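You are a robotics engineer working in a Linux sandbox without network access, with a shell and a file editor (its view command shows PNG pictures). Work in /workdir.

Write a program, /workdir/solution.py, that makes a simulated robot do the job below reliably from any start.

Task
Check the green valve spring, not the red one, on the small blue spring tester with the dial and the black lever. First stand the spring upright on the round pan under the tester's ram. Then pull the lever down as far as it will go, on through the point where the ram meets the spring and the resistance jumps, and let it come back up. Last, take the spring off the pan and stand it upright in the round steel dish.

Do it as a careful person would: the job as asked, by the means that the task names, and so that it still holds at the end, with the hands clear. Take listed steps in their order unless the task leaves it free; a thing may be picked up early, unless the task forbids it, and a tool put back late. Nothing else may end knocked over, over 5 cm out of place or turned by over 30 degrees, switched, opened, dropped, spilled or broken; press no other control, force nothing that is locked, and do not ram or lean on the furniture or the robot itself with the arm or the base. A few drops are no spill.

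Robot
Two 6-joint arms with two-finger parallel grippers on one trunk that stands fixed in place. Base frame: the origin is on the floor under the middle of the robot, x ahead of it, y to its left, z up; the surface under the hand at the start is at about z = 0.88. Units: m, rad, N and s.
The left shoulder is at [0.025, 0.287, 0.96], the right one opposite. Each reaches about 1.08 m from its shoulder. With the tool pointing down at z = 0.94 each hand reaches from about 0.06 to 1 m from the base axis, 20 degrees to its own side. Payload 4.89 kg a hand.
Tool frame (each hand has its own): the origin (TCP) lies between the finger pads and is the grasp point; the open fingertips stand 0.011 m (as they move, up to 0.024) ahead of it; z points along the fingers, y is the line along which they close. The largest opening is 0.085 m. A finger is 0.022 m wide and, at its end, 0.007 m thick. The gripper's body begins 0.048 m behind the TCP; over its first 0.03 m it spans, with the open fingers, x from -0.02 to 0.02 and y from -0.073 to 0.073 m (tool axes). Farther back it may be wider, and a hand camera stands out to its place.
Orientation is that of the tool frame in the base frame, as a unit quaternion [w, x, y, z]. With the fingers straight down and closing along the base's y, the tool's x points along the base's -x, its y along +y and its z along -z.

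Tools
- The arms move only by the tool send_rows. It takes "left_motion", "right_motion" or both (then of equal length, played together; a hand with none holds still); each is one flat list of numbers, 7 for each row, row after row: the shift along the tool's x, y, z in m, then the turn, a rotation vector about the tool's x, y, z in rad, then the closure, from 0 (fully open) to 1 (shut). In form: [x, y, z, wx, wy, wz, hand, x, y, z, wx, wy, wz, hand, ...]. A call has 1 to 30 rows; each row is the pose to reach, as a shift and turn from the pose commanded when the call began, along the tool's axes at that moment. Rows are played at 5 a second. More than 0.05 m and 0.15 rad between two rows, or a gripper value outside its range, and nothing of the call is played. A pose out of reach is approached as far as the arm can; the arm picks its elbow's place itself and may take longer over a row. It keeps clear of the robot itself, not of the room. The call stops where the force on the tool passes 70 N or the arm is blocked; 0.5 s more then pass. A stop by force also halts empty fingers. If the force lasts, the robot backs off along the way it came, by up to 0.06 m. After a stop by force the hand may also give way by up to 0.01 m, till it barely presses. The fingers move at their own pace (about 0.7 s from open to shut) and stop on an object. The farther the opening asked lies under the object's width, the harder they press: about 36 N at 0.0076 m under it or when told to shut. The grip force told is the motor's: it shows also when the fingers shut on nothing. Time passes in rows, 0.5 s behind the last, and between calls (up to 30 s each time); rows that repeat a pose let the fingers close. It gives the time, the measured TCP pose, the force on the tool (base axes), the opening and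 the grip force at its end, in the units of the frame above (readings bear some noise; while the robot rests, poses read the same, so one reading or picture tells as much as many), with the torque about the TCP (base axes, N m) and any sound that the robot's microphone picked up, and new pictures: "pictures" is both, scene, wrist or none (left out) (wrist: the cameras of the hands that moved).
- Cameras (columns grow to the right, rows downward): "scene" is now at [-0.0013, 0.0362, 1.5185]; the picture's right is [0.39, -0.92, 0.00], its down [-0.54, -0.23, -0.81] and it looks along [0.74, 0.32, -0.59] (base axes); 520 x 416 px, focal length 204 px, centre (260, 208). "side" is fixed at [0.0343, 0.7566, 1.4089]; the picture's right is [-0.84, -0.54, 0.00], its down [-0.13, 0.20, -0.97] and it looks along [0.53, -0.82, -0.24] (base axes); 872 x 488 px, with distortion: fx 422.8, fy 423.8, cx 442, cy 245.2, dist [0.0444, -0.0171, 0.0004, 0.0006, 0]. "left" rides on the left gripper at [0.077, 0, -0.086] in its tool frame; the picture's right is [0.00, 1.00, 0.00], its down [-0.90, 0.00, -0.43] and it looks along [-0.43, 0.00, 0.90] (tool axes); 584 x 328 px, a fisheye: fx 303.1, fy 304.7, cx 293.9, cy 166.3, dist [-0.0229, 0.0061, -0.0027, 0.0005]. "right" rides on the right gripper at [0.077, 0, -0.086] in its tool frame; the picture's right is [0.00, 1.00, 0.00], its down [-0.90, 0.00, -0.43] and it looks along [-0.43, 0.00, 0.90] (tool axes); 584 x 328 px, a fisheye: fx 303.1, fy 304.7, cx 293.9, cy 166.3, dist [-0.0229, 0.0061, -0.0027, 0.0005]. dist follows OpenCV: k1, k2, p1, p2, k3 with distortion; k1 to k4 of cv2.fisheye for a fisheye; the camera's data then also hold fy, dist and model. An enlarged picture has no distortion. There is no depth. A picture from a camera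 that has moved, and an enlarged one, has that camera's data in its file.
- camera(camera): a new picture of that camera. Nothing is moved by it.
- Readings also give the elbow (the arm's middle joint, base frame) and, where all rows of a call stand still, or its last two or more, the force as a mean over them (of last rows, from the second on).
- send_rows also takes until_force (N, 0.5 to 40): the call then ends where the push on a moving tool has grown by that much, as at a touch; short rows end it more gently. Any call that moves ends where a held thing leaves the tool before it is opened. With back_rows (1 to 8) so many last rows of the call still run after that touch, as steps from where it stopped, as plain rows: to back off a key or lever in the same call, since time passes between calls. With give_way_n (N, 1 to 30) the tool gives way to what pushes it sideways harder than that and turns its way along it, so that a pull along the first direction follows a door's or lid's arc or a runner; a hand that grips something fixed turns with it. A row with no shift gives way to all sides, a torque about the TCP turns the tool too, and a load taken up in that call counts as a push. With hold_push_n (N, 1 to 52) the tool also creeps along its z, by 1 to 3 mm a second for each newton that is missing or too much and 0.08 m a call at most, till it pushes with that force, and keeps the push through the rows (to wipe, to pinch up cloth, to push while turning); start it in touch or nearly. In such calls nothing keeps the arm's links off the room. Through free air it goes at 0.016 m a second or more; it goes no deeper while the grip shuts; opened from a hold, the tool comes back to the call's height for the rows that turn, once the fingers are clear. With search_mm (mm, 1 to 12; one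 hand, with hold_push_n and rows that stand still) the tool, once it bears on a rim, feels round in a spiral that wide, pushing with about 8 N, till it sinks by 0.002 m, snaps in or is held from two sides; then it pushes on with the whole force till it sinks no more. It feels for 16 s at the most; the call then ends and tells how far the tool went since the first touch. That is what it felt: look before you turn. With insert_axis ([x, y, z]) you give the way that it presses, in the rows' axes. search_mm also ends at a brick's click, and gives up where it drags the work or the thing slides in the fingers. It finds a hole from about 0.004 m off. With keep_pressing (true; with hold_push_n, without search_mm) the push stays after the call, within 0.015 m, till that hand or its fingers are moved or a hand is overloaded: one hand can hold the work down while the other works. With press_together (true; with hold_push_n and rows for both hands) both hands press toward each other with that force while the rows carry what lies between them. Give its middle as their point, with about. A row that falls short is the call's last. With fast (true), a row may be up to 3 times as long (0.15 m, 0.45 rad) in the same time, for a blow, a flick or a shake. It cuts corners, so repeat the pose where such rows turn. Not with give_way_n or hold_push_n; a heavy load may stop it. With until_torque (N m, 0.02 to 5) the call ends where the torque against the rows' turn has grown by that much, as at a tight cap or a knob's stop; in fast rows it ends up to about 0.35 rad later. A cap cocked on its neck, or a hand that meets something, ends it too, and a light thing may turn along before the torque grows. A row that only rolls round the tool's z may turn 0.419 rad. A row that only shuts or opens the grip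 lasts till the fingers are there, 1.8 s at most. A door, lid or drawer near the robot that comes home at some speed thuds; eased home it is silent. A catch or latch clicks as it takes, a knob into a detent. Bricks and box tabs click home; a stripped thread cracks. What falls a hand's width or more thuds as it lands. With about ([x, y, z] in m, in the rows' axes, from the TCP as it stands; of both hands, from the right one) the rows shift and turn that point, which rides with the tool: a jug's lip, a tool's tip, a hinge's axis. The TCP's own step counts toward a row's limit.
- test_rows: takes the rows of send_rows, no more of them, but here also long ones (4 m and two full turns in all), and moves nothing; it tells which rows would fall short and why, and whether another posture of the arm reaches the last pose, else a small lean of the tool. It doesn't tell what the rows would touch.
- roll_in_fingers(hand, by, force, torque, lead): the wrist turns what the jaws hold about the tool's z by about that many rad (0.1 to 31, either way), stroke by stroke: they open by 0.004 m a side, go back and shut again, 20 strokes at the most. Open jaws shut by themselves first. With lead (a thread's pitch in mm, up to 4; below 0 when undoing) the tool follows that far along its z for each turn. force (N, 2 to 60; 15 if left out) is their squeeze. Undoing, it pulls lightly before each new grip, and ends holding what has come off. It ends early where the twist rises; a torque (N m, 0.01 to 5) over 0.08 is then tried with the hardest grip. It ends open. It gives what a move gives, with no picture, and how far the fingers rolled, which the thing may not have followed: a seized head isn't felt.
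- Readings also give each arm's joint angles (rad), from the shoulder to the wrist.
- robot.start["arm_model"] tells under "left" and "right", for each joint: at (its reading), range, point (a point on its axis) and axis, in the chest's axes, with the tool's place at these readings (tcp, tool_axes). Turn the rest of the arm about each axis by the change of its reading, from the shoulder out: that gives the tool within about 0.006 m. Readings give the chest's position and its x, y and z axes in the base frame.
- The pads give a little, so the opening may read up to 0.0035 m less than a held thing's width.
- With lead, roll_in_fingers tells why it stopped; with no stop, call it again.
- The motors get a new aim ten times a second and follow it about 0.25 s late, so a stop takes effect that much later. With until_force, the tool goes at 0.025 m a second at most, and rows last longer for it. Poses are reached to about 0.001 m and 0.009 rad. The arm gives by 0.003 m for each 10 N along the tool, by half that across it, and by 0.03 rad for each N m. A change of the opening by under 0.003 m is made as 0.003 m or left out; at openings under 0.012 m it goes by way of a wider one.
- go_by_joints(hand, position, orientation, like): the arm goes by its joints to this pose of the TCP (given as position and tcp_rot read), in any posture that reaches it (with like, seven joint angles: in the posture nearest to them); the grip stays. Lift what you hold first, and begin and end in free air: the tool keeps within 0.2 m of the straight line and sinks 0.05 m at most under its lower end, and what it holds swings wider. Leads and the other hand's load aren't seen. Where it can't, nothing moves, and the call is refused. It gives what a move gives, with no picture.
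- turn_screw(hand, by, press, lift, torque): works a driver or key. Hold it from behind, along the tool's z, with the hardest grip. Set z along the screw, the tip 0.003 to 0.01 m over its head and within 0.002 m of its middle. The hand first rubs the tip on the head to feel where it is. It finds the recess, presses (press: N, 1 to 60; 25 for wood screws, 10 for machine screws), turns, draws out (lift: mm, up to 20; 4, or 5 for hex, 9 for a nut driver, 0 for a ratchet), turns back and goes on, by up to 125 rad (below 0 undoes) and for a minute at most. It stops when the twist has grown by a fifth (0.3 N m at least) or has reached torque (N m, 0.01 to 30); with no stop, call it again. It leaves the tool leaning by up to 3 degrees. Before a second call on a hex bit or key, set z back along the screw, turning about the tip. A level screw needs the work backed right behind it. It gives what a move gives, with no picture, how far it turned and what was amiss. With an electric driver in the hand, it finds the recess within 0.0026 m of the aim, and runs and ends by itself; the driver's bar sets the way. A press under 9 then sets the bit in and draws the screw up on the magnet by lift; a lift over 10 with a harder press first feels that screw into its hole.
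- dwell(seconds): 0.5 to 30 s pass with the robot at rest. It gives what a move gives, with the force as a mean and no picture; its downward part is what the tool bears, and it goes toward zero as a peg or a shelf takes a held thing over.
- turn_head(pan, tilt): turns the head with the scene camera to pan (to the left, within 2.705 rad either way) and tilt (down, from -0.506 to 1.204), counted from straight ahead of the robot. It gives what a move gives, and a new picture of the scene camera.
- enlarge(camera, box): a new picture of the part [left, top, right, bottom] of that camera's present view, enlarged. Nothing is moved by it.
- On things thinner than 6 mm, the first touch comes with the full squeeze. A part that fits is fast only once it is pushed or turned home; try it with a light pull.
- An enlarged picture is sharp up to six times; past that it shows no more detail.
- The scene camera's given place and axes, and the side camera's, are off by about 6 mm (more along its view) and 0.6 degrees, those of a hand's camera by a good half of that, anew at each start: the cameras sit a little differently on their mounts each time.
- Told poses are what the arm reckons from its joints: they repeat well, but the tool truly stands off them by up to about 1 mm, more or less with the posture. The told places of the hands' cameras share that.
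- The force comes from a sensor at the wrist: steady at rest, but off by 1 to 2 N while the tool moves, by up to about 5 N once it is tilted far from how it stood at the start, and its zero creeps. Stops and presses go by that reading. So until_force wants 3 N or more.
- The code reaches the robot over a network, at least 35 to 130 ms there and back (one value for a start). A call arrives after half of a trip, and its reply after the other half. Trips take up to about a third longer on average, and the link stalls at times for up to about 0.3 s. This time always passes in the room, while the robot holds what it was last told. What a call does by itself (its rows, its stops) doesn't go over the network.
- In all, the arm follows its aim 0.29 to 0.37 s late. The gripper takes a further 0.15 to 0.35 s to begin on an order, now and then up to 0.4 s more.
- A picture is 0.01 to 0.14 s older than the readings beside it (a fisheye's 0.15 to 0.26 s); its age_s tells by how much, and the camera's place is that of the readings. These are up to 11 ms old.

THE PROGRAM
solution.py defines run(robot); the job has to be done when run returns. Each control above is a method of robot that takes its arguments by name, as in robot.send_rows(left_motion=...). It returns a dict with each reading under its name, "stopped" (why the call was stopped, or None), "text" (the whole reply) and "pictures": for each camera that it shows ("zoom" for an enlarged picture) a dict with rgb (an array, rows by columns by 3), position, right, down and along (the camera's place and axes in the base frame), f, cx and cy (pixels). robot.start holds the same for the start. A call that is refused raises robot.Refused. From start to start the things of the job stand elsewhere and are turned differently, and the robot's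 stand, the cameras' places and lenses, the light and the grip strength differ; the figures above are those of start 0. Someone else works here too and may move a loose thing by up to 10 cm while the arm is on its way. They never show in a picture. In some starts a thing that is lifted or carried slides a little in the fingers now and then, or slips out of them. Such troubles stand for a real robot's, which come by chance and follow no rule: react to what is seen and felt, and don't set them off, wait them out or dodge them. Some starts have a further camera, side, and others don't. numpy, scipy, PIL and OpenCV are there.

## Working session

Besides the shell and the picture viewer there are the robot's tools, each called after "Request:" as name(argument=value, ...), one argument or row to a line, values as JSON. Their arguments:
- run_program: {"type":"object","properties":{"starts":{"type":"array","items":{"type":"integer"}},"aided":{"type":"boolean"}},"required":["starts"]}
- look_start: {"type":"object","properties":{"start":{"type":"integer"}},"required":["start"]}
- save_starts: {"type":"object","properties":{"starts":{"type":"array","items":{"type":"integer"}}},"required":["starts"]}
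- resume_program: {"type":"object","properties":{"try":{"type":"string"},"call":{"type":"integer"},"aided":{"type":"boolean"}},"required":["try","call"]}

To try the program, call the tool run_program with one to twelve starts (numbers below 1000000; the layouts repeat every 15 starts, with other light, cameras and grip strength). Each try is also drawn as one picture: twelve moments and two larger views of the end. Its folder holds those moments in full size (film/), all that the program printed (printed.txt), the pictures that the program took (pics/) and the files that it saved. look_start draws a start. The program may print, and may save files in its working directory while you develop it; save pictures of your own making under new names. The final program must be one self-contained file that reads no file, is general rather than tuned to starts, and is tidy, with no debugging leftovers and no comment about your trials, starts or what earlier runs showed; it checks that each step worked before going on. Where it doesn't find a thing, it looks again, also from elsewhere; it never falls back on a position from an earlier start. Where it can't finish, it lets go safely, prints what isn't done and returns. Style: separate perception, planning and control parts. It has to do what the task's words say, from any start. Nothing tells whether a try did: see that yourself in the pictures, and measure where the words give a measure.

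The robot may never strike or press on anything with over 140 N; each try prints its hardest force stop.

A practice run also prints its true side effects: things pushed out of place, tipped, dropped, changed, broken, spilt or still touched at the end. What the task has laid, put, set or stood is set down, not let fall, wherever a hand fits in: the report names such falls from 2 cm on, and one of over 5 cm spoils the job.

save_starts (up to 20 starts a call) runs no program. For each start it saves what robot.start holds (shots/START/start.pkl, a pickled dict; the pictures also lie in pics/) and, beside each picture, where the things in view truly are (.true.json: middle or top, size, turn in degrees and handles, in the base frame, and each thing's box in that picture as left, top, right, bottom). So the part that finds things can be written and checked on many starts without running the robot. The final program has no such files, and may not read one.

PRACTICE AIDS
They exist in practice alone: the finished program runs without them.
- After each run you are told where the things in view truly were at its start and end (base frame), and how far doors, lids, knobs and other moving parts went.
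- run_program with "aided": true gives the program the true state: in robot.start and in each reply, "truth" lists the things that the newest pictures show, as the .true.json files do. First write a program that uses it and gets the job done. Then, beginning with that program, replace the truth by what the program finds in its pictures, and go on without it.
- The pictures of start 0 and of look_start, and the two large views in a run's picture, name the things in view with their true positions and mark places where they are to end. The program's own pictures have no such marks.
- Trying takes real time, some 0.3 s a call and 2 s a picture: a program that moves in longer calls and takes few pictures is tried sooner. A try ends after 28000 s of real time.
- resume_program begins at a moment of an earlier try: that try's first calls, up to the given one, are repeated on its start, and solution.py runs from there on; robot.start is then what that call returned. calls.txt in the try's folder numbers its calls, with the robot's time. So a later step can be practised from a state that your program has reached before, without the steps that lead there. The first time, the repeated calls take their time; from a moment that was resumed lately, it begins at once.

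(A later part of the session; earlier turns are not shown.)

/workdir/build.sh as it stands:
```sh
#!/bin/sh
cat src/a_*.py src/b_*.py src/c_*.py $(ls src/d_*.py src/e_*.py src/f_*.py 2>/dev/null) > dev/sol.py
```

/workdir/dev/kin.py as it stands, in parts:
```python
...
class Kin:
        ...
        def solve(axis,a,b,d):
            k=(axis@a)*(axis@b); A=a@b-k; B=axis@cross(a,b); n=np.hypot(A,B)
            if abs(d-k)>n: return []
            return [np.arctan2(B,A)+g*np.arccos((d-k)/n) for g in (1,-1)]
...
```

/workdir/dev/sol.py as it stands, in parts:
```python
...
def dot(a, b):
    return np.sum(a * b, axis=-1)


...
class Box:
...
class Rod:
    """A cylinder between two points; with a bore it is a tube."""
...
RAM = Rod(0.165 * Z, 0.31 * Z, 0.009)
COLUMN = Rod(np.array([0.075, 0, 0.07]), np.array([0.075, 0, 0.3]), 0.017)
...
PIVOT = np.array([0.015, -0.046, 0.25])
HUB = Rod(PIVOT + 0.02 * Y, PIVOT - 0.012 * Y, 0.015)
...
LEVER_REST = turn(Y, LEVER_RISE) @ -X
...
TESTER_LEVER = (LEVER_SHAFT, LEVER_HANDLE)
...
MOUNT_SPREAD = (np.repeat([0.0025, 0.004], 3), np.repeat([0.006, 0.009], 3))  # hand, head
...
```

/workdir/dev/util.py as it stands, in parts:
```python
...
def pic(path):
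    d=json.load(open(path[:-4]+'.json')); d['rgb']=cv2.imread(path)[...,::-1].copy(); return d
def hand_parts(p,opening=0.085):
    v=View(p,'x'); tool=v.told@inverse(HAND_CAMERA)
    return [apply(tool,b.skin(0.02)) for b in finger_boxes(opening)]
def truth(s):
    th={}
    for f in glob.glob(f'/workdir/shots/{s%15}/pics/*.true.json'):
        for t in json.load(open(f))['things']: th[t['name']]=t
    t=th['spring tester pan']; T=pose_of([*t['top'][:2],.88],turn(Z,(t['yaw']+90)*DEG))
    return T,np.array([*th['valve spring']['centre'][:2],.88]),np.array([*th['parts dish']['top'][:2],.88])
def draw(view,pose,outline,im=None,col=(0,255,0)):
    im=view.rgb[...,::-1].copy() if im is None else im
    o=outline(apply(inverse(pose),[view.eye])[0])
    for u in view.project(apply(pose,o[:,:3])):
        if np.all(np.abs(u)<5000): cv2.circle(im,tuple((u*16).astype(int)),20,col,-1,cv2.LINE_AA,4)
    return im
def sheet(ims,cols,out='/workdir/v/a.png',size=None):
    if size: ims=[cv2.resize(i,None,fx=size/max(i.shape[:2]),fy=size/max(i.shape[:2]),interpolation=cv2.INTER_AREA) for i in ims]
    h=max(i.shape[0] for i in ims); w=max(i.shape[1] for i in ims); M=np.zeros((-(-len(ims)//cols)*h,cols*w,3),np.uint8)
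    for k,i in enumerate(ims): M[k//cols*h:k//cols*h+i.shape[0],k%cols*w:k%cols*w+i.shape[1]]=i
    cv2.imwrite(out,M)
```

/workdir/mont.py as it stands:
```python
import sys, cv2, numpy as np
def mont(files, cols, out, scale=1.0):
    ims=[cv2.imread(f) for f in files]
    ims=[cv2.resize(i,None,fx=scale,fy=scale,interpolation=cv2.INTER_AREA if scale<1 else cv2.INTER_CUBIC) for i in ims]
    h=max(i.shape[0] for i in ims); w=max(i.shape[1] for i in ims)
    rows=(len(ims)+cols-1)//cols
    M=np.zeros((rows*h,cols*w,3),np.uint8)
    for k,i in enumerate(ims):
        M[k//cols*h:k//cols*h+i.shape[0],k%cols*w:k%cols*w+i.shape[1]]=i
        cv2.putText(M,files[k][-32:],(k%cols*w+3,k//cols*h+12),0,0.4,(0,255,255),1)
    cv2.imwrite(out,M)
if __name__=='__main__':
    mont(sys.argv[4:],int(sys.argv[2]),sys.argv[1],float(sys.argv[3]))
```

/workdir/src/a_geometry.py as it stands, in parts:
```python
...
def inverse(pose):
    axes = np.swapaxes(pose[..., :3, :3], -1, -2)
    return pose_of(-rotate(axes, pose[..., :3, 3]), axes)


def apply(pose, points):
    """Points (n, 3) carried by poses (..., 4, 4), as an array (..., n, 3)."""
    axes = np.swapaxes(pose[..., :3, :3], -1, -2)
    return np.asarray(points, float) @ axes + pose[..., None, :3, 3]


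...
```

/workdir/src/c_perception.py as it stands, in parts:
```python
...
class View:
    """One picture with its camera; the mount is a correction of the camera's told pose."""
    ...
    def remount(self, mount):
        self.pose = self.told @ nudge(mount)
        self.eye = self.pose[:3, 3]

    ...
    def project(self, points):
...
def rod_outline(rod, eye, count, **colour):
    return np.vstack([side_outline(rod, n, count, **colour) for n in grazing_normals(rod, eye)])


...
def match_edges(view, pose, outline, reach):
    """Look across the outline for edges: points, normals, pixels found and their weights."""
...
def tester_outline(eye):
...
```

```bash
cd /workdir && cat src/b_shapes.py && cat src/c_perception.py
```

```text
# ======================================================================================
# Shapes of the things and of the hand
# ======================================================================================

BENCH_HEIGHT = 0.88  # nominal; the fit of the tester gives the real one

# The spring's frame: origin under its foot, z up to its steel cap.
SPRING_RADIUS = 0.018
SPRING_LENGTH = 0.052
SPRING_DISC = 0.0035
COIL_RADIUS = 0.017

# The dish's frame: origin on the bench under its middle.
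DISH_RADIUS = 0.076
DISH_HEIGHT = 0.041
DISH_FLOOR = 0.004
DISH_FLOOR_RADIUS = 0.064

# The tester's frame: origin on the bench under the pan, x to its back, z up.
PLATE = Box((-0.085, -0.09, 0.0), (0.135, 0.09, 0.006))
BASE = Box((-0.063, -0.065, 0.0), (0.112, 0.065, 0.072))
HEAD = Box((-0.026, -0.028, 0.22), (0.105, 0.028, 0.28))
CASTING_FILLET = 0.007
PAN = Rod(0.07 * Z, 0.08 * Z, 0.04)
RAM_FOOT = Rod(0.157 * Z, 0.165 * Z, 0.034)
RAM = Rod(0.165 * Z, 0.31 * Z, 0.009)
COLUMN = Rod(np.array([0.075, 0, 0.07]), np.array([0.075, 0, 0.3]), 0.017)
DIAL = Rod(np.array([-0.06, 0, 0.038]), np.array([-0.068, 0, 0.041]), 0.034)
DIAL_FACE_RADIUS = 0.03
PIVOT = np.array([0.015, -0.046, 0.25])
HUB = Rod(PIVOT + 0.02 * Y, PIVOT - 0.012 * Y, 0.015)
LEVER_RISE = 55 * DEG
LEVER_TRAVEL = 75 * DEG
LEVER_REST = turn(Y, LEVER_RISE) @ -X
LEVER_SHAFT = Rod(PIVOT, PIVOT + 0.12 * LEVER_REST, 0.008)
LEVER_HANDLE = Rod(PIVOT + 0.115 * LEVER_REST, PIVOT + 0.2 * LEVER_REST, 0.0135)
TESTER_BODY = (PLATE, BASE, HEAD, PAN, RAM_FOOT, RAM, COLUMN, DIAL, HUB)
TESTER_LEVER = (LEVER_SHAFT, LEVER_HANDLE)

FULL_OPENING = 0.085
HAND_CAMERA = pose_of((0.077, 0, -0.086),
                      np.column_stack([Y, unit((-0.9, 0, -0.43)), unit((-0.43, 0, 0.9))]))


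def spring_solid(pose):
    foot, cap = apply(pose, [0 * Z, SPRING_LENGTH * Z])
    return Rod(foot, cap, SPRING_RADIUS)


def dish_solids(middle):
    rim = middle + DISH_HEIGHT * Z
    return (Rod(middle, middle + DISH_FLOOR * Z, DISH_FLOOR_RADIUS),
            Rod(middle, rim, DISH_RADIUS, DISH_FLOOR_RADIUS + 0.002))


def lever_swing(angle):
    """How the lever and whatever holds it move, in the tester's frame, when pulled down."""
    return pose_of(PIVOT) @ pose_of(axes=turn(-Y, angle)) @ pose_of(-PIVOT)


def finger_boxes(opening):
    """Pads, knuckles and links of both fingers in the tool frame."""
    half = opening / 2
    tip = 0.024 - 0.013 * (opening / FULL_OPENING) ** 2
    spans = [(0.011, half, half + 0.007, tip - 0.04, tip),
             (0.0135, half + 0.004, half + 0.014, tip - 0.045, tip - 0.012),
             (0.02, min(half, 0.022), half + 0.014, -0.06, tip - 0.033),
             (0.0135, half, half + 0.031, -0.06, tip - 0.038),
             (0.0135, 0.03, 0.064 + 0.1 * opening, -0.092, -0.05)]
    return [Box((-x, min(side * a, side * b), back), (x, max(side * a, side * b), front))
            for side in (-1, 1) for x, a, b, back, front in spans]


HAND_BODY = (Box((-0.02, -0.043, -0.095), (0.02, 0.043, -0.048)),
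             Rod(-0.094 * Z, -0.19 * Z, 0.039),
             Box((-0.054, -0.032, -0.12), (-0.03, 0.032, -0.08)),
             Rod(np.array([0.0766, 0, -0.0852]), np.array([0.088, 0, -0.109]), 0.016),
             Rod(np.array([0.037, 0, -0.12]), np.array([0.075, 0, -0.1]), 0.007))


# ======================================================================================
# Perception
# ======================================================================================

BLUE, GREEN, RED, WOOD, STEEL, DARK, PLAIN = range(7)


def colour_maps(rgb):
    """For every pixel, how much it looks like each of the colour classes (0 to 1)."""
    smooth = cv2.GaussianBlur(rgb.astype(np.float32), (0, 0), 0.8)
    red, green, blue = np.moveaxis(np.log(smooth + 6), -1, 0)
    light, warmth = (red + green) / 2, red - blue
    usual = np.interp(light, [2.4, 3.4, 4.4, 5.0, 5.3, 5.55], [0.7, 1.05, 0.9, 0.73, 0.55, 0.25])
    warm = (warmth > 0.5 * usual) & (warmth < 1.5 * usual) & (red > green) & (light > 3.5)
    cast = np.clip(np.median((warmth - usual)[warm]), -0.15, 0.15) if warm.any() else 0.0
    woodiness = warmth / np.maximum(usual + cast, 0.15)
    maps = np.zeros(rgb.shape[:2] + (PLAIN + 1,), np.float32)
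    maps[..., BLUE] = ramp(-warmth, 0.2, 0.45) * ramp(blue - green, 0.0, 0.1)
    maps[..., GREEN] = (ramp(np.minimum(green - red, green - blue + 0.05), 0.08, 0.25)
                        * ramp(green, 2.5, 2.9))
    maps[..., RED] = ramp(red - green, 0.6, 0.85) * ramp(green - blue, 0.4, 0.25) * ramp(red, 3.2, 3.6)
    maps[..., WOOD] = (ramp(woodiness, 0.45, 0.65) * ramp(woodiness, 1.6, 1.35) * ramp(red, 2.8, 3.2)
                       * ramp(green - blue, 0.05, 0.15) * ramp(red - green, -0.03, 0.02))
    maps[..., DARK] = ramp(np.maximum(light, blue), 4.2, 3.6)
    maps[..., STEEL] = (ramp(woodiness, 0.65, 0.4) * ramp(light, 3.0, 3.6)
                        * (1 - maps[..., BLUE]) * (1 - maps[..., GREEN]))
    return maps


class View:
    """One picture with its camera; the mount is a correction of the camera's told pose."""

    def __init__(self, picture, camera, mount=np.zeros(6), hand_parts=()):
        self.camera = camera
        self.rgb = np.asarray(picture["rgb"])
        self.size = np.array(self.rgb.shape[1::-1])
        axes = np.column_stack([picture["right"], picture["down"], picture["along"]])
        self.told = pose_of(picture["position"], Rotation.from_matrix(axes).as_matrix())
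        self.focal = np.array([picture["f"], picture.get("fy", picture["f"])], float)
        self.centre = np.array([picture["cx"], picture["cy"]], float) - 0.5
        self.fisheye = picture["dist"] if picture.get("model") == "fisheye" else None
        self.hand_parts = hand_parts
        self.remount(mount)

    def remount(self, mount):
        self.pose = self.told @ nudge(mount)
        self.eye = self.pose[:3, 3]

    def _bend(self, angle):
        return 1 + sum(k * angle ** (2 * n + 2) for n, k in enumerate(self.fisheye))

    def project(self, points):
        local = (points - self.eye) @ self.pose[:3, :3]
        flat = local[..., :2] / np.maximum(local[..., 2:], 1e-4)
        if self.fisheye is not None:
            radius = np.linalg.norm(flat, axis=-1, keepdims=True) + 1e-9
            angle = np.arctan(radius)
            flat = flat * angle * self._bend(angle) / radius
        return flat * self.focal + self.centre

    def rays(self, pixels):
        flat = (pixels - self.centre) / self.focal
        if self.fisheye is not None:
            angle = bent = np.linalg.norm(flat, axis=-1, keepdims=True) + 1e-9
            for _ in range(6):
                angle = bent / self._bend(angle)
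            flat = flat * np.tan(angle) / bent
        local = np.concatenate([flat, np.ones_like(flat[..., :1])], -1)
        return unit(local) @ self.pose[:3, :3].T

    def at_height(self, pixels, height):
        rays = self.rays(pixels)
        return self.eye + rays * (height - self.eye[2]) / np.minimum(rays[..., 2:], -1e-6)

    def pixels_per_metre(self, point):
        return self.focal[0] / max((point - self.eye) @ self.pose[:3, 2], 0.02)

    def sample(self, image, pixels):
        """Values of an image between its pixels; zero outside of it."""
        where = np.moveaxis(pixels[..., ::-1], -1, 0)
        planes = np.moveaxis(np.atleast_3d(image), -1, 0)
        values = [ndimage.map_coordinates(plane, where, order=1) for plane in planes]
        return np.stack(values, -1) if image.ndim == 3 else values[0]

    def cover(self, clouds):
        """An image that is 1 where any of the convex clouds of points shows."""
        image = np.zeros(self.rgb.shape[:2], np.uint8)
        for cloud in clouds:
            pixels = np.clip(self.project(cloud), -5000, 5000).astype(np.int32)
            cv2.fillConvexPoly(image, cv2.convexHull(pixels), 1)
        return image.astype(np.float32)

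    @cached_property
    def free(self):
        """An image that is 1 where the camera's own hand is not in the way."""
        return 1 - cv2.dilate(self.cover(self.hand_parts), np.ones((7, 7)))

    @cached_property
    def maps(self):
        return colour_maps(self.rgb)

    @cached_property
    def tone(self):
        return np.log(cv2.GaussianBlur(self.rgb.astype(np.float32), (0, 0), 1.0) + 25)


# ---- Fitting the outline of a model to the edges in pictures --------------------------

def outline_piece(points, tangents, outward, colour=PLAIN, inside=True):
    """Rows of point, tangent and outward direction, with the colour in- or outside."""
    points, tangents, outward = np.broadcast_arrays(points, tangents, outward)
    tags = np.tile([colour, 1 if inside else -1], (len(points), 1))
    return np.hstack([points, tangents, outward, tags])


def circle_outline(centre, axis, radius, count, **colour):
    axes = axes_along(axis) @ turn(Z, np.arange(count) * 2 * np.pi / count)
    return outline_piece(centre + radius * axes[:, :, 0], axes[:, :, 1], axes[:, :, 0], **colour)


def grazing_normals(rod, eye):
    """The two surface normals of a rod along which it is seen edge-on."""
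    axis = unit(rod.end - rod.start)
    toward = eye - rod.start - axis * ((eye - rod.start) @ axis)
    opening = np.arccos(min(rod.radius / np.linalg.norm(toward), 1))
    return turn(axis, [opening, -opening]) @ unit(toward)


def side_outline(rod, normal, count, **colour):
    points = np.linspace(rod.start, rod.end, count + 2)[1:-1] + rod.radius * normal
    return outline_piece(points, unit(rod.end - rod.start), normal, **colour)


def rod_outline(rod, eye, count, **colour):
    return np.vstack([side_outline(rod, n, count, **colour) for n in grazing_normals(rod, eye)])


def box_outline(box, fillet, eye, count, **colour):
    """The silhouette of a box with rounded edges."""
    corners = np.array([box.low, box.high]) + [[fillet], [-fillet]]
    pieces = []
    for along, first, second in product(range(3), (0, 1), (0, 1)):
        others = [axis for axis in range(3) if axis != along]
        ends = corners.copy()
        ends[:, others] = corners[[first, second], others]
        edge = Rod(ends[0], ends[1], fillet)
        for normal in grazing_normals(edge, eye):
            if np.all(normal[others] * [2 * first - 1, 2 * second - 1] > 0):
                pieces.append(side_outline(edge, normal, count, **colour))
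    return np.vstack(pieces)


def unhidden(outline, solids, eye):
    """The part of an outline that the solids do not hide from the eye."""
    sight = unit(eye - outline[:, :3])[:, None] * np.arange(0.003, 0.25, 0.004)[:, None]
    return outline[nearest(solids, outline[:, None, :3] + sight).min(1) > -0.0012]


def match_edges(view, pose, outline, reach):
    """Look across the outline for edges: points, normals, pixels found and their weights."""
    points = outline[:, :3]
    pixels = view.project(apply(pose, points))
    ahead, out = (view.project(apply(pose, points + 1e-4 * outline[:, i:i + 3])) - pixels
                  for i in (3, 6))
    normals = unit(ahead[:, ::-1] * [1, -1])
    normals *= np.where(dot(normals, out) < 0, -1, 1)[:, None]
    shown = view.sample(view.free, pixels) > 0.5
    points, pixels, normals, tags = points[shown], pixels[shown], normals[shown], outline[shown, 9:]
    reach = int(np.clip(reach * view.pixels_per_metre(pose[:3, 3]), 2, 60))
    steps = np.arange(-reach - 3, reach + 4)
    probes = np.clip(pixels[:, None] + steps[:, None] * normals[:, None], 0, view.size - 1)
    tone = view.sample(view.tone, probes)
    contrast = np.linalg.norm(tone[:, 4:-2] - tone[:, 2:-4], axis=-1)
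    rows, colours = np.arange(len(points)), tags[:, 0].astype(int)
    colour = view.sample(view.maps, probes)[rows, :, colours]
    expected = np.clip((colour[:, :-6] - colour[:, 6:]) * tags[:, 1:], 0, 1)
    contrast *= np.where(colours[:, None] == PLAIN, 1, expected)
    best = np.argmax(np.sqrt(contrast) * (1 - 0.5 * (steps[3:-3] / reach) ** 2), axis=1)
    around = np.clip(best[:, None] + np.arange(-1, 2), 0, 2 * reach)
    mass = contrast[rows[:, None], around] ** 2 + 1e-9
    offsets = dot(mass, around - reach) / mass.sum(1)
    weights = ramp(contrast[rows, best], 0.04, 0.16)
    return points, normals, pixels + offsets[:, None] * normals, weights


def fit_outline(views, outline, place, spread, reaches, mounts=None):
    """Move a model till its outline lies on edges; gives its pose and the share that does.

    outline(eye) is in the model's frame, place(values) is its pose, and spread tells how
    far each value may be from zero. The mounts, if given, are refined along with it.
    """
    cameras = sorted({view.camera for view in views}) if mounts is not None else []
    count = len(spread)
    spread = np.concatenate([spread] + [MOUNT_SPREAD[name == "scene"] for name in cameras])
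    values = np.concatenate([np.zeros(count)] + [mounts[name] for name in cameras])

    def set_up(trial):
        for index, name in enumerate(cameras):
            mounts[name] = trial[count + 6 * index:][:6]
        for view in views if cameras else ():
            view.remount(mounts[view.camera])
        return place(trial[:count])

    def misses(trial):
        pose = set_up(trial)
        return np.concatenate([dot(view.project(apply(pose, points)) - found, normals)
                               for view, (points, normals, found, _) in zip(views, matches)])

    for reach in reaches:
        pose = set_up(values)
        matches = [match_edges(view, pose, outline(apply(inverse(pose), [view.eye])[0]), reach)
                   for view in views]
        weights = np.concatenate([match[3] for match in matches])
        if len(weights) < 12:
            return pose, 0.0
        scale = np.concatenate([np.full(len(match[3]), view.pixels_per_metre(pose[:3, 3]))
                                for view, match in zip(views, matches)])
        tolerance = np.maximum(0.3 * reach * scale, 0.8)
        slopes = np.column_stack([misses(values + step) for step in np.diag(spread * 1e-3)])
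        slopes = (slopes - misses(values)[:, None]) / 1e-3
        for _ in range(4):
            miss = misses(values)
            trust = 0.2 * weights / (tolerance ** 2 + miss ** 2)
            values = values - spread * np.linalg.solve(
                slopes.T @ (trust[:, None] * slopes) + np.eye(len(values)),
                slopes.T @ (trust * miss) + values / spread)
    on_edge = np.abs(misses(values)) < np.maximum(0.0008 * scale, 1.3)
    return set_up(values), float(np.mean(weights * on_edge))


MOUNT_SPREAD = (np.repeat([0.0025, 0.004], 3), np.repeat([0.006, 0.009], 3))  # hand, head


# ---- The tester -----------------------------------------------------------------------

def tester_outline(eye):
    plate = np.array([PLATE.low, PLATE.high])
    corners = np.array([[plate[i, 0], plate[j, 1], 0] for i, j in ((0, 0), (0, 1), (1, 1), (1, 0))])
    pieces = [box_outline(BASE, CASTING_FILLET, eye, 8, colour=BLUE),
              box_outline(HEAD, CASTING_FILLET, eye, 8, colour=BLUE),
              circle_outline(DIAL.end, DIAL.end - DIAL.start, DIAL_FACE_RADIUS, 24),
              rod_outline(LEVER_HANDLE, eye, 6, colour=DARK)]
    for disc, colour in ((PAN, BLUE), (RAM_FOOT, PLAIN)):
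        for centre, sense in ((disc.end, 1), (disc.start, -1)):
            ring = circle_outline(centre, Z, disc.radius, 32, colour=colour, inside=False)
            facing = dot(ring[:, 6:9], eye - ring[:, :3]) > 0
            pieces.append(ring[facing != (sense * (eye - centre)[2] > 0)])
    for start, end in zip(corners, np.roll(corners, -1, axis=0)):
        outward = unit(np.cross(Z, end - start))
        lift = PLATE.high[2] * Z * (outward @ (eye - start) < 0)
        pieces.append(side_outline(Rod(start + lift, end + lift, 0), outward, 8,
                                   colour=WOOD, inside=False))
    return unhidden(np.vstack(pieces), TESTER_BODY + TESTER_LEVER, eye)


def spot_tester(view):
    """The rough pose of the tester from its pattern of blue and not blue, or None."""
    blue = cv2.GaussianBlur(view.maps[..., BLUE], (0, 0), 0.7)
    white = view.maps[..., STEEL] * (1 - view.maps[..., DARK])
    top, front = BASE.high[2], BASE.low[0]
    groups = [(blue, [(x, y, top) for x in (-0.05, -0.02, 0.01, 0.04) for y in (-0.053, 0.053)]
               + [(front, y, z) for y in (-0.05, 0.05) for z in (0.025, 0.055)]),
              (blue, [(HEAD.low[0], y, z) for y in (-0.015, 0.015) for z in (0.232, 0.25, 0.268)]),
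              (white, [DIAL.end + (0, y, z) for y in (-0.014, 0.014) for z in (-0.01, 0.008)]),
              (white, [PAN.end + (x, y, 0) for x in (-0.02, 0) for y in (-0.018, 0.018)]),
              (1 - blue, [(x, y, 0) for x in (-0.075, -0.03) for y in (-0.11, -0.08, 0.08, 0.11)]
               + [(-0.08, y, 0) for y in (-0.04, 0.04)] + [(0, 0, 0.175)]
               + [(x, y, z) for x, z in ((0, 0.23), (0.05, 0.28)) for y in (-0.06, 0.06)])]
    seeds = np.mgrid[-0.4:1.3:0.008, -1.2:1.2:0.008, -0.06:0.061:0.02].reshape(3, -1).T
    seeds += BENCH_HEIGHT * Z
    near_blue = cv2.dilate(blue, np.ones((5, 5)))
    for image, point in ((near_blue, 0.25 * Z), (white, PAN.end),
                         (cv2.dilate(near_blue, np.ones((15, 15))), PAN.end)):
        seeds = seeds[view.sample(image, view.project(seeds + point)) > 0.5]
    best, best_score = None, 0.7
    for swing in np.arange(-70, 71, 7) * DEG if len(seeds) else ():
        poses = pose_of(seeds, turn(Z, np.arctan2(seeds[:, 1], seeds[:, 0]) + swing))
        shares = [view.sample(image, view.project(apply(poses, points))).mean(-1)
                  for image, points in groups]
        scores = np.prod(shares, axis=0) ** 0.4 - 0.5 * np.abs(seeds[:, 2] - BENCH_HEIGHT)
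        if scores.max() > best_score:
            best, best_score = poses[scores.argmax()], scores.max()
    return best


def fit_tester(views, guess, reaches, mounts=None):
    """The tester's pose and how well it fits; this can calibrate the cameras too."""
    def place(values):
        return guess @ pose_of(values[:3], turn(Z, values[3]))
    return fit_outline(views, tester_outline, place, [0.03, 0.03, 0.03, 0.3], reaches, mounts)
```

```bash
cd /workdir && cat dev/util.py dev/kin.py dev/ctl.py dev/x3.py dev/t1.py; nproc; free -g
```

```text
import json,pickle,glob,time,sys,os
import sol
from sol import *
np.set_printoptions(precision=4,suppress=True,linewidth=170)
def pic(path):
    d=json.load(open(path[:-4]+'.json')); d['rgb']=cv2.imread(path)[...,::-1].copy(); return d
def hand_parts(p,opening=0.085):
    v=View(p,'x'); tool=v.told@inverse(HAND_CAMERA)
    return [apply(tool,b.skin(0.02)) for b in finger_boxes(opening)]
def truth(s):
    th={}
    for f in glob.glob(f'/workdir/shots/{s%15}/pics/*.true.json'):
        for t in json.load(open(f))['things']: th[t['name']]=t
    t=th['spring tester pan']; T=pose_of([*t['top'][:2],.88],turn(Z,(t['yaw']+90)*DEG))
    return T,np.array([*th['valve spring']['centre'][:2],.88]),np.array([*th['parts dish']['top'][:2],.88])
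def draw(view,pose,outline,im=None,col=(0,255,0)):
    im=view.rgb[...,::-1].copy() if im is None else im
    o=outline(apply(inverse(pose),[view.eye])[0])
    for u in view.project(apply(pose,o[:,:3])):
        if np.all(np.abs(u)<5000): cv2.circle(im,tuple((u*16).astype(int)),20,col,-1,cv2.LINE_AA,4)
    return im
def sheet(ims,cols,out='/workdir/v/a.png',size=None):
    if size: ims=[cv2.resize(i,None,fx=size/max(i.shape[:2]),fy=size/max(i.shape[:2]),interpolation=cv2.INTER_AREA) for i in ims]
    h=max(i.shape[0] for i in ims); w=max(i.shape[1] for i in ims); M=np.zeros((-(-len(ims)//cols)*h,cols*w,3),np.uint8)
    for k,i in enumerate(ims): M[k//cols*h:k//cols*h+i.shape[0],k%cols*w:k%cols*w+i.shape[1]]=i
    cv2.imwrite(out,M)
import numpy as np
from scipy.spatial.transform import Rotation
UP=np.array([0.,0.,1.])
def unit(v):
    v=np.asarray(v,float); return v/np.linalg.norm(v,axis=-1,keepdims=True)
def cross(a,b):
    return np.array([a[1]*b[2]-a[2]*b[1],a[2]*b[0]-a[0]*b[2],a[0]*b[1]-a[1]*b[0]])
def turn(axis,angle):
    x,y,z=axis; K=np.array([[0,-z,y],[z,0,-x],[-y,x,0]])
    return np.eye(3)+np.sin(angle)*K+(1-np.cos(angle))*K@K
def angle_about(axis,a,b):
    return np.arctan2(axis@cross(a,b),a@b-(axis@a)*(axis@b))
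def wrap(a): return (a+np.pi)%(2*np.pi)-np.pi
def tool_axes(azimuth,pitch):
    "camera on top; pitch below the horizontal"
    f=np.array([np.cos(azimuth),np.sin(azimuth),0.])
    z=np.cos(pitch)*f-np.sin(pitch)*UP; x=np.sin(pitch)*f+np.cos(pitch)*UP
    return np.column_stack([x,cross(z,x),z])
class Kin:
    J=[0,1,3,4,5,6]
    def __init__(s,model,chest,chest_axes):
        C=np.array(chest_axes,float).T; chest=np.array(chest,float)
        s.at=np.array(model['at'])[s.J]; s.range=np.array(model['range'])[s.J]
        s.p=np.array(model['point'])[s.J]@C.T+chest; s.w=unit(np.array(model['axis'])[s.J]@C.T)
        s.tcp=C@model['tcp']+chest; s.R=Rotation.from_matrix(C@np.array(model['tool_axes']).T).as_matrix()
        s.wrist=s.p[4]+s.w[4]*((s.p[5]-s.p[4])@s.w[4])
    def fk(s,q):
        R=np.eye(3); t=np.zeros(3); pts=[]; axes=[]
        for p,w,a in zip(s.p,s.w,q-s.at):
            pts.append(R@p+t); axes.append(R@w)
            Q=turn(w,a); t=t+R@(p-Q@p); R=R@Q
        return R@s.tcp+t,R@s.R,np.array(pts),np.array(axes)
    def ik(s,pos,R):
        out=[]; w=s.w; p=s.p; D=R@s.R.T; W=pos+D@(s.wrist-s.tcp)
        def solve(axis,a,b,d):
            k=(axis@a)*(axis@b); A=a@b-k; B=axis@cross(a,b); n=np.hypot(A,B)
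            if abs(d-k)>n: return []
            return [np.arctan2(B,A)+g*np.arccos((d-k)/n) for g in (1,-1)]
        for a1 in solve(w[0],w[1],W-p[0],w[1]@(s.wrist-p[0])):
            R1=turn(w[0],a1); D1=R1.T@D; W1=p[0]+R1.T@(W-p[0])
            for a5 in solve(w[4],w[5],w[1],w[1]@D1@w[5]):
                R5=turn(w[4],a5); tot=angle_about(w[1],R5@w[5],D1@w[5]); R4=turn(w[1],tot)
                a6=angle_about(w[5],w[4],R5.T@R4.T@D1@w[4])
                P=W1-R4@(s.wrist-p[3])-p[1]; u=p[2]-p[1]; v=p[3]-p[2]
                for a3 in solve(w[2],v,u,(P@P-u@u-v@v)/2):
                    a2=angle_about(w[1],u+turn(w[2],a3)@v,P)
                    a4=(tot-a2-a3*(w[1]@w[2]))*(w[1]@w[3])
                    q=s.at+[a1,a2,a3,a4,a5,a6]; mid=s.range.mean(1); q=mid+wrap(q-mid)
                    if np.all(q>s.range[:,0]) and np.all(q<s.range[:,1]): out.append(q)
        return out
class Hand:
    def __init__(s,robot,name):
        s.robot=robot; s.name=name; s.last=robot.start; s.closure=0.
        st=robot.start
        s.kin=Kin(st['arm_model'][name],st['chest position'],st['chest axes']) if 'arm_model' in st else None
    def get(s,k): return np.array(s.last[s.name+'_'+k],float)
    @property
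    def pos(s): return s.get('position')
    @property
    def R(s): return Rotation.from_quat(np.roll(s.get('tcp_rot'),-1)).as_matrix()
    @property
    def q(s): return s.get('joint angles')[Kin.J]
    def play(s,poses,closure=None,**kw):
        if closure is not None: s.closure=closure
        for i in range(0,len(poses),30):
            p0,R0=s.pos,s.R; rows=[]
            for p,R in poses[i:i+30]:
                rows+=[*(R0.T@(p-p0)),*Rotation.from_matrix(R0.T@R).as_rotvec(),s.closure]
            s.last=s.robot.send_rows(**{s.name+'_motion':[float(x) for x in rows]},**kw)
            if s.last['stopped']: print('STOP',s.last['stopped']); break
        return s.last
    def move(s,p,R=None,step=0.04,**kw):
        p0,R0=s.pos,s.R; p=np.array(p,float); R=R0 if R is None else R
        rv=Rotation.from_matrix(R0.T@R).as_rotvec()
        n=max(1,int(np.ceil(max(np.linalg.norm(p-p0)/step,np.linalg.norm(rv)/0.12))))
        return s.play([(p0+(p-p0)*t,R0@Rotation.from_rotvec(rv*t).as_matrix()) for t in np.arange(1,n+1)/n],**kw)
    def joints(s,p,R,like):
        s.last=s.robot.go_by_joints(hand=s.name,position=[float(x) for x in p],orientation=[float(x) for x in np.roll(Rotation.from_matrix(R).as_quat(),1)],like=[float(x) for x in np.insert(like,2,0)])
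        return s.last
    def show(s,tag=''):
        print(tag,'t',s.last['clock'],'pos',s.pos,'q',s.q,'F',s.get('ft_force'),'T',s.get('torque'),'w',s.get('gripper_width'),s.get('finger_force'),s.last['stopped'])
def run(robot):
    import pickle
    np.set_printoptions(precision=4,suppress=True,linewidth=150)
    L=Hand(robot,'left'); H=Hand(robot,'right'); r=np.radians
    T={t['name']:t for t in robot.start['truth']}
    log=[]
    def look(tag,box=[130,0,458,328]):
        z=robot.enlarge(camera='right',box=box); log.append((tag,z['pictures']['zoom'],z.get('truth'),H.pos,H.R))
        pickle.dump(log,open('log.pkl','wb'))
        sp=[t for t in z['truth'] if t['name']=='valve spring']; print(tag,[(t['centre'],t['tilt']) for t in sp]); return sp
    L.move([0.45,0.5,1.3])
    def posture(p,R,flip):
        q=[q for q in H.kin.ik(p,R) if (q[4]<0)==flip and q[0]>-1][0]; H.joints(p,R,q); H.show('posture')
    posture(np.array([0.48,-0.15,1.2]),tool_axes(0,r(25)),True)
    s=np.array(T['valve spring']['centre']); s[2]=0.88
    pan=np.array(T['spring tester pan']['top']); pan[2]=0.96
    R=tool_axes(r(-15),r(25)); g=s+UP*0.03-R[:,2]*0.004
    H.move(g-R[:,2]*0.05+UP*0.06,R); robot.dwell(seconds=2); s=np.array(look('hover')[0]['centre']); s[2]=0.88; g=s+UP*0.03-R[:,2]*0.004
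    H.move(g-R[:,2]*0.07+UP*0.04,R,closure=0.2)
    H.move(g-R[:,2]*0.07,R,closure=0.2); look('pre')
    H.move(g,R,until_force=8); H.show('at'); look('at')
    H.move(g,R,closure=1); H.show('shut'); look('shut')
    H.move(g+UP*0.1,R); H.show('up'); look('up')
    R=tool_axes(r(5),r(25)); f=unit(R[:,2]*[1,1,0]); g=pan+UP*0.03-R[:,2]*0.004
    H.move(g-f*0.13+UP*0.015,R); look('before pan')
    H.move(g+UP*0.012,R,until_force=8); H.show('over'); look('over')
    H.move(g-UP*0.006,R,step=0.002,until_force=4); H.show('down'); look('down')
    H.move(H.pos,R,closure=0.25); H.show('open')
    H.move(g-f*0.13+UP*0.015,R); look('left on pan')
    H.move([0.48,-0.1,1.2],R,closure=0); look('back')
    lv=T['spring tester lever']; pv=np.array(lv['pivot'])
    def lp(a,rad=0.165):
        e=r(55-a); d=np.array([-np.cos(e),0,np.sin(e)]); return pv+d*rad,tool_axes(0,e+r(22))@np.diag([-1,-1,1.])
    p,R=lp(0)
    posture(np.array([0.48,-0.1,1.3]),R,False); look('lever far')
    H.move(p-np.array([0.07,0,-0.05]),R); H.show(); look('lever pre')
    H.move(p,R,until_force=8); H.show('at lever'); look('lever at')
    H.move(p,R,closure=1); H.show('shut')
    F0=H.get('ft_force'); cmd=(H.pos,H.R)
    def step(a):
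        nonlocal cmd
        p,R=lp(a); p0,R0=cmd
        row=[*(R0.T@(p-p0)),*Rotation.from_matrix(R0.T@R).as_rotvec(),1]
        H.last=robot.send_rows(right_motion=[float(x) for x in row*2]); cmd=(p,R)
        e=r(55-a); d=np.array([-np.cos(e),0,np.sin(e)]); t=np.array([-np.sin(e),0,-np.cos(e)]); F=H.get('ft_force')-F0; x=H.pos-pv
        print(a,'meas %.1f r %.4f'%(55-np.degrees(np.arctan2(x[2],-x[0])),np.hypot(x[0],x[2])),'Ft %.1f Fr %.1f Fy %.1f'%(F@t,F@d,F[1]),'T',H.get('torque'),H.get('gripper_width'),[t['now'] for t in H.last['truth'] if t['name']=='spring tester lever'],H.last['stopped'])
        return F@t
    for a in list(range(8,50,8))+list(range(52,90,2)):
        if abs(step(a))>50: break
    look('bottom'); robot.enlarge(camera='scene',box=[250,140,390,300])
    for a in range(a-8,0,-8): step(a)
    step(0)
    H.move(H.pos,closure=0); H.move(p-np.array([0.07,0,-0.05]),R); look('end'); print('-'*1500)
from util import *
for s in sorted(int(x) for x in os.listdir('../shots')):
    d=pickle.load(open(f'../shots/{s}/start.pkl','rb')); v=View(d['pictures']['scene'],'scene'); T=truth(s)[0]
    t=time.time(); g=spot_tester(v); t=time.time()-t
    if g is None: print(s,None); continue
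    f,q=fit_tester([v],g,[0.02,0.012,0.008,0.005])
    e=difference(T,g); e2=difference(T,f); print(s,'%.1fs'%t,(e[0]*1000).round(),(e[1][2]/DEG).round(),(e2[0]*1000).round(),(e2[1][2]/DEG).round(1),'q %.2f'%q)
2
               total        used        free      shared  buff/cache   available
Mem:               3           0           3           0           0           3
Swap:              0           0           0
```

```bash
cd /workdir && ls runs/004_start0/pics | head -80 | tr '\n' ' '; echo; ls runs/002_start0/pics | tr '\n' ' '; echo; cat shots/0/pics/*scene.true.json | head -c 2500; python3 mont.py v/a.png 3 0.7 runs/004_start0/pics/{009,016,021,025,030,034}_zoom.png
```

```text
000_left.json 000_left.png 000_right.json 000_right.png 000_scene.json 000_scene.png 000_side.json 000_side.png 002_scene.json 002_scene.png 004_scene.json 004_scene.png 005_side.json 005_side.png 008_right.json 008_right.png 009_zoom.json 009_zoom.png 010_zoom.json 010_zoom.png 011_scene.json 011_scene.png 012_zoom.json 012_zoom.png 015_right.json 015_right.png 016_zoom.json 016_zoom.png 020_right.json 020_right.png 021_zoom.json 021_zoom.png 024_right.json 024_right.png 025_zoom.json 025_zoom.png 029_right.json 029_right.png 030_zoom.json 030_zoom.png 033_right.json 033_right.png 034_zoom.json 034_zoom.png 
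000_left.json 000_left.png 000_right.json 000_right.png 000_scene.json 000_scene.png 000_side.json 000_side.png 001_zoom.json 001_zoom.png 002_zoom.json 002_zoom.png 003_zoom.json 003_zoom.png 004_zoom.json 004_zoom.png 005_zoom.json 005_zoom.png 006_zoom.json 006_zoom.png 
{"time_s": 0.0, "things": [{"name": "valve spring", "centre": [0.58, -0.05, 0.897], "size": [0.036, 0.034, 0.034], "yaw": -159.0, "tilt": 0, "foot_top_z": [0.88, 0.914], "box": [337, 256, 349, 270]}, {"name": "spring tester pan", "top": [0.705, 0.1, 0.965], "size": [0.044, 0.044], "yaw": -90.0}, {"name": "spring tester lever", "centre": [0.646, 0.054, 1.235], "handles": [[0.627, 0.054, 1.262]], "moves": "turns", "axis": [0.0, -1.0, 0.0], "pivot": [0.72, 0.054, 1.13], "now": -0.0, "shut_open": [0.0, 75.0], "box": [327, 150, 343, 190]}, {"name": "parts dish", "top": [0.548, 0.186, 0.894], "size": [0.094, 0.094], "yaw": 57.0}]}
```

View /workdir/v/a.png

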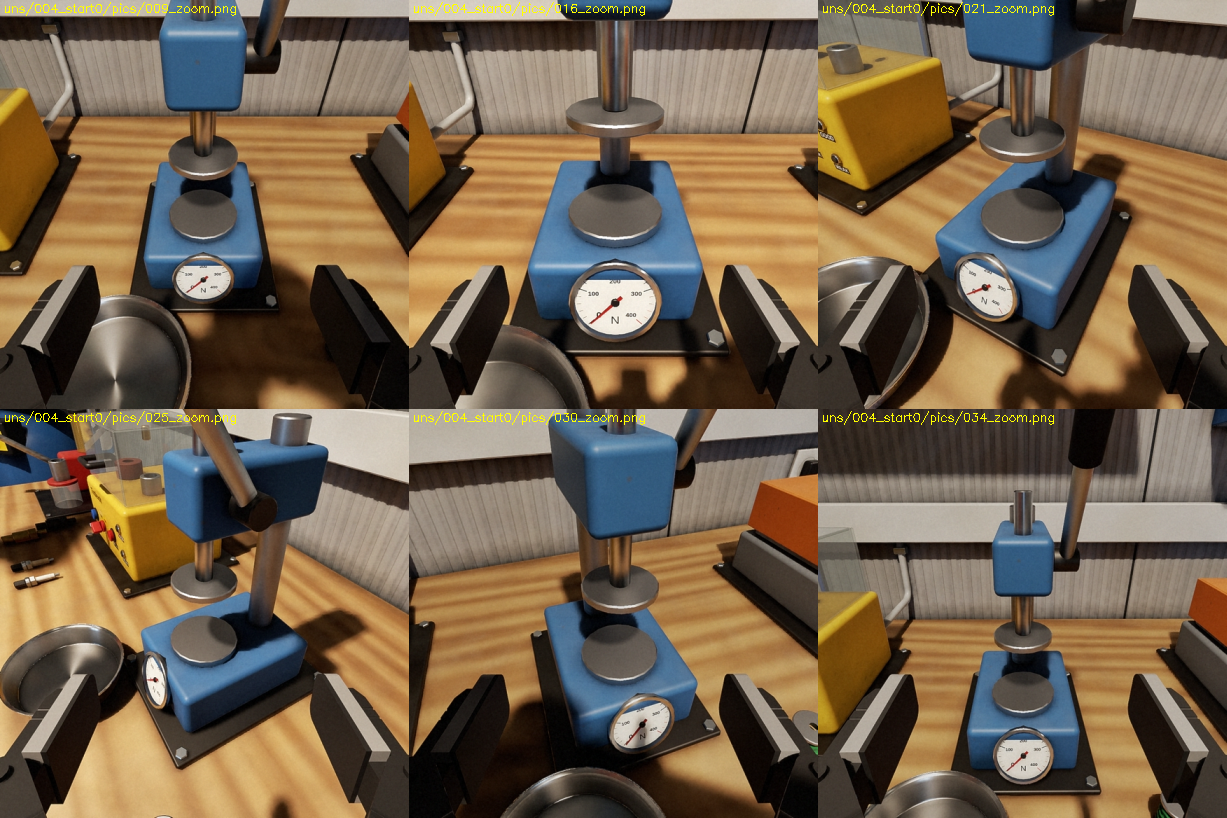

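```bash
cd /workdir && ./build.sh && cd dev && cat > fitdims.py <<'EOF'
from util import *
P=dict(px0=-.085,px1=.135,py=.09,pz=.006,bx0=-.063,bx1=.112,by=.065,bz=.072,hx0=-.026,hx1=.105,hy=.028,hz0=.22,hz1=.28,fil=.007,
 pan0=.07,pan1=.08,panr=.04,rf0=.157,rf1=.165,rfr=.034,dx=-.068,dz=.041,dt=.36,dr=.03,hr=.0135,ramr=.009,colx=.075,colr=.017)
def setp(p):
    sol.PLATE=Box((p['px0'],-p['py'],0.),(p['px1'],p['py'],p['pz'])); sol.BASE=Box((p['bx0'],-p['by'],0.),(p['bx1'],p['by'],p['bz']))
    sol.HEAD=Box((p['hx0'],-p['hy'],p['hz0']),(p['hx1'],p['hy'],p['hz1'])); sol.CASTING_FILLET=p['fil']
    sol.PAN=Rod(p['pan0']*Z,p['pan1']*Z,p['panr']); sol.RAM_FOOT=Rod(p['rf0']*Z,p['rf1']*Z,p['rfr'])
    e=np.array([p['dx'],0,p['dz']]); sol.DIAL=Rod(e+np.array([1,0,-p['dt']])*.008,e,.034); sol.DIAL_FACE_RADIUS=p['dr']
    sol.LEVER_HANDLE=Rod(PIVOT+.115*LEVER_REST,PIVOT+.2*LEVER_REST,p['hr']); sol.RAM=Rod(p['rf1']*Z,.31*Z,p['ramr'])
    sol.COLUMN=Rod(np.array([p['colx'],0,.07]),np.array([p['colx'],0,.3]),p['colr'])
    sol.TESTER_BODY=(sol.PLATE,sol.BASE,sol.HEAD,sol.PAN,sol.RAM_FOOT,sol.RAM,sol.COLUMN,sol.DIAL,HUB)
real=sol.unhidden
def full(eye):
    sol.unhidden=lambda o,s,e:o; o=sol.tester_outline(eye); sol.unhidden=real
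    return np.vstack([o,rod_outline(Rod(sol.RAM.start,.22*Z,sol.RAM.radius),eye,6),rod_outline(Rod(sol.COLUMN.start,sol.COLUMN.start+.15*Z,sol.COLUMN.radius),eye,8)])
def vis(eye): return real(full(eye),sol.TESTER_BODY+TESTER_LEVER,eye)
T=truth(0)[0]
ps=[pic(f'../runs/004_start0/pics/{n:03d}_zoom.png') for n in (9,16,21,25,30,34)]
views=[View(p,'right',hand_parts=hand_parts(p)) for p in ps]
keys=list(P); x=np.concatenate([[P[k] for k in keys],np.zeros(6)]); x0=x.copy()
spread=np.concatenate([[.15 if k=='dt' else .004 for k in keys],MOUNT_SPREAD[0]])
def setx(x):
    setp(dict(zip(keys,x)))
    for v in views: v.remount(x[-6:])
eye=lambda v:apply(inverse(T),[v.eye])[0]
for reach in (.006,.005,.004,.003,.002,.0015,.0015):
    setx(x); M=[]
    for v in views:
        pts,n,f,w=match_edges(v,T,vis(eye(v)),reach); F=full(eye(v))[:,:3]
        M.append((np.linalg.norm(pts[:,None]-F,axis=-1).argmin(1),n,f,w))
    def miss(x):
        setx(x); return np.concatenate([dot(v.project(apply(T,full(eye(v))[i,:3]))-f,n) for v,(i,n,f,w) in zip(views,M)])
    w=np.concatenate([m[3] for m in M]); m0=miss(x); J=np.column_stack([(miss(x+s)-m0)/1e-5 for s in np.diag(spread*1e-5)]); d=np.zeros(len(x))
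    for _ in range(5):
        m=m0+J@d; t=w/(max(reach*300,.6)**2+m**2); d-=np.linalg.solve(J.T@(t[:,None]*J)+np.eye(len(x)),J.T@(t*m)+d+(x-x0)/spread)
    x=x+d*spread; print(reach,np.median(np.abs(miss(x))),np.mean(np.abs(miss(x))<1))
print({k:round(float(a),4) for k,a in zip(keys,x)},x[-6:])
sheet([draw(v,T,vis) for v in views],3,size=500)
EOF
python3 fitdims.py
```

```text
0.006 0.5879630661211125 0.72552783109405
0.005 0.4487745603406629 0.7451171875
0.004 0.35151794159106353 0.7649442755825735
0.003 0.3236394234590879 0.7691521961184883
0.002 0.3100393444903091 0.7830092118730808
0.0015 0.2913933197464994 0.8006134969325154
0.0015 0.2916137261283853 0.798155737704918
{'px0': -0.084, 'px1': 0.1436, 'py': 0.0893, 'pz': -0.0001, 'bx0': -0.0598, 'bx1': 0.1146, 'by': 0.0651, 'bz': 0.0698, 'hx0': -0.025, 'hx1': 0.1092, 'hy': 0.03, 'hz0': 0.2165, 'hz1': 0.2757, 'fil': 0.0082, 'pan0': 0.0782, 'pan1': 0.0789, 'panr': 0.04, 'rf0': 0.1558, 'rf1': 0.1629, 'rfr': 0.0333, 'dx': -0.0671, 'dz': 0.0393, 'dt': 0.2944, 'dr': 0.0298, 'hr': 0.0133, 'ramr': 0.0091, 'colx': 0.085, 'colr': 0.0158} [-0.0002  0.0005  0.005  -0.0015  0.0025  0.0017]
```

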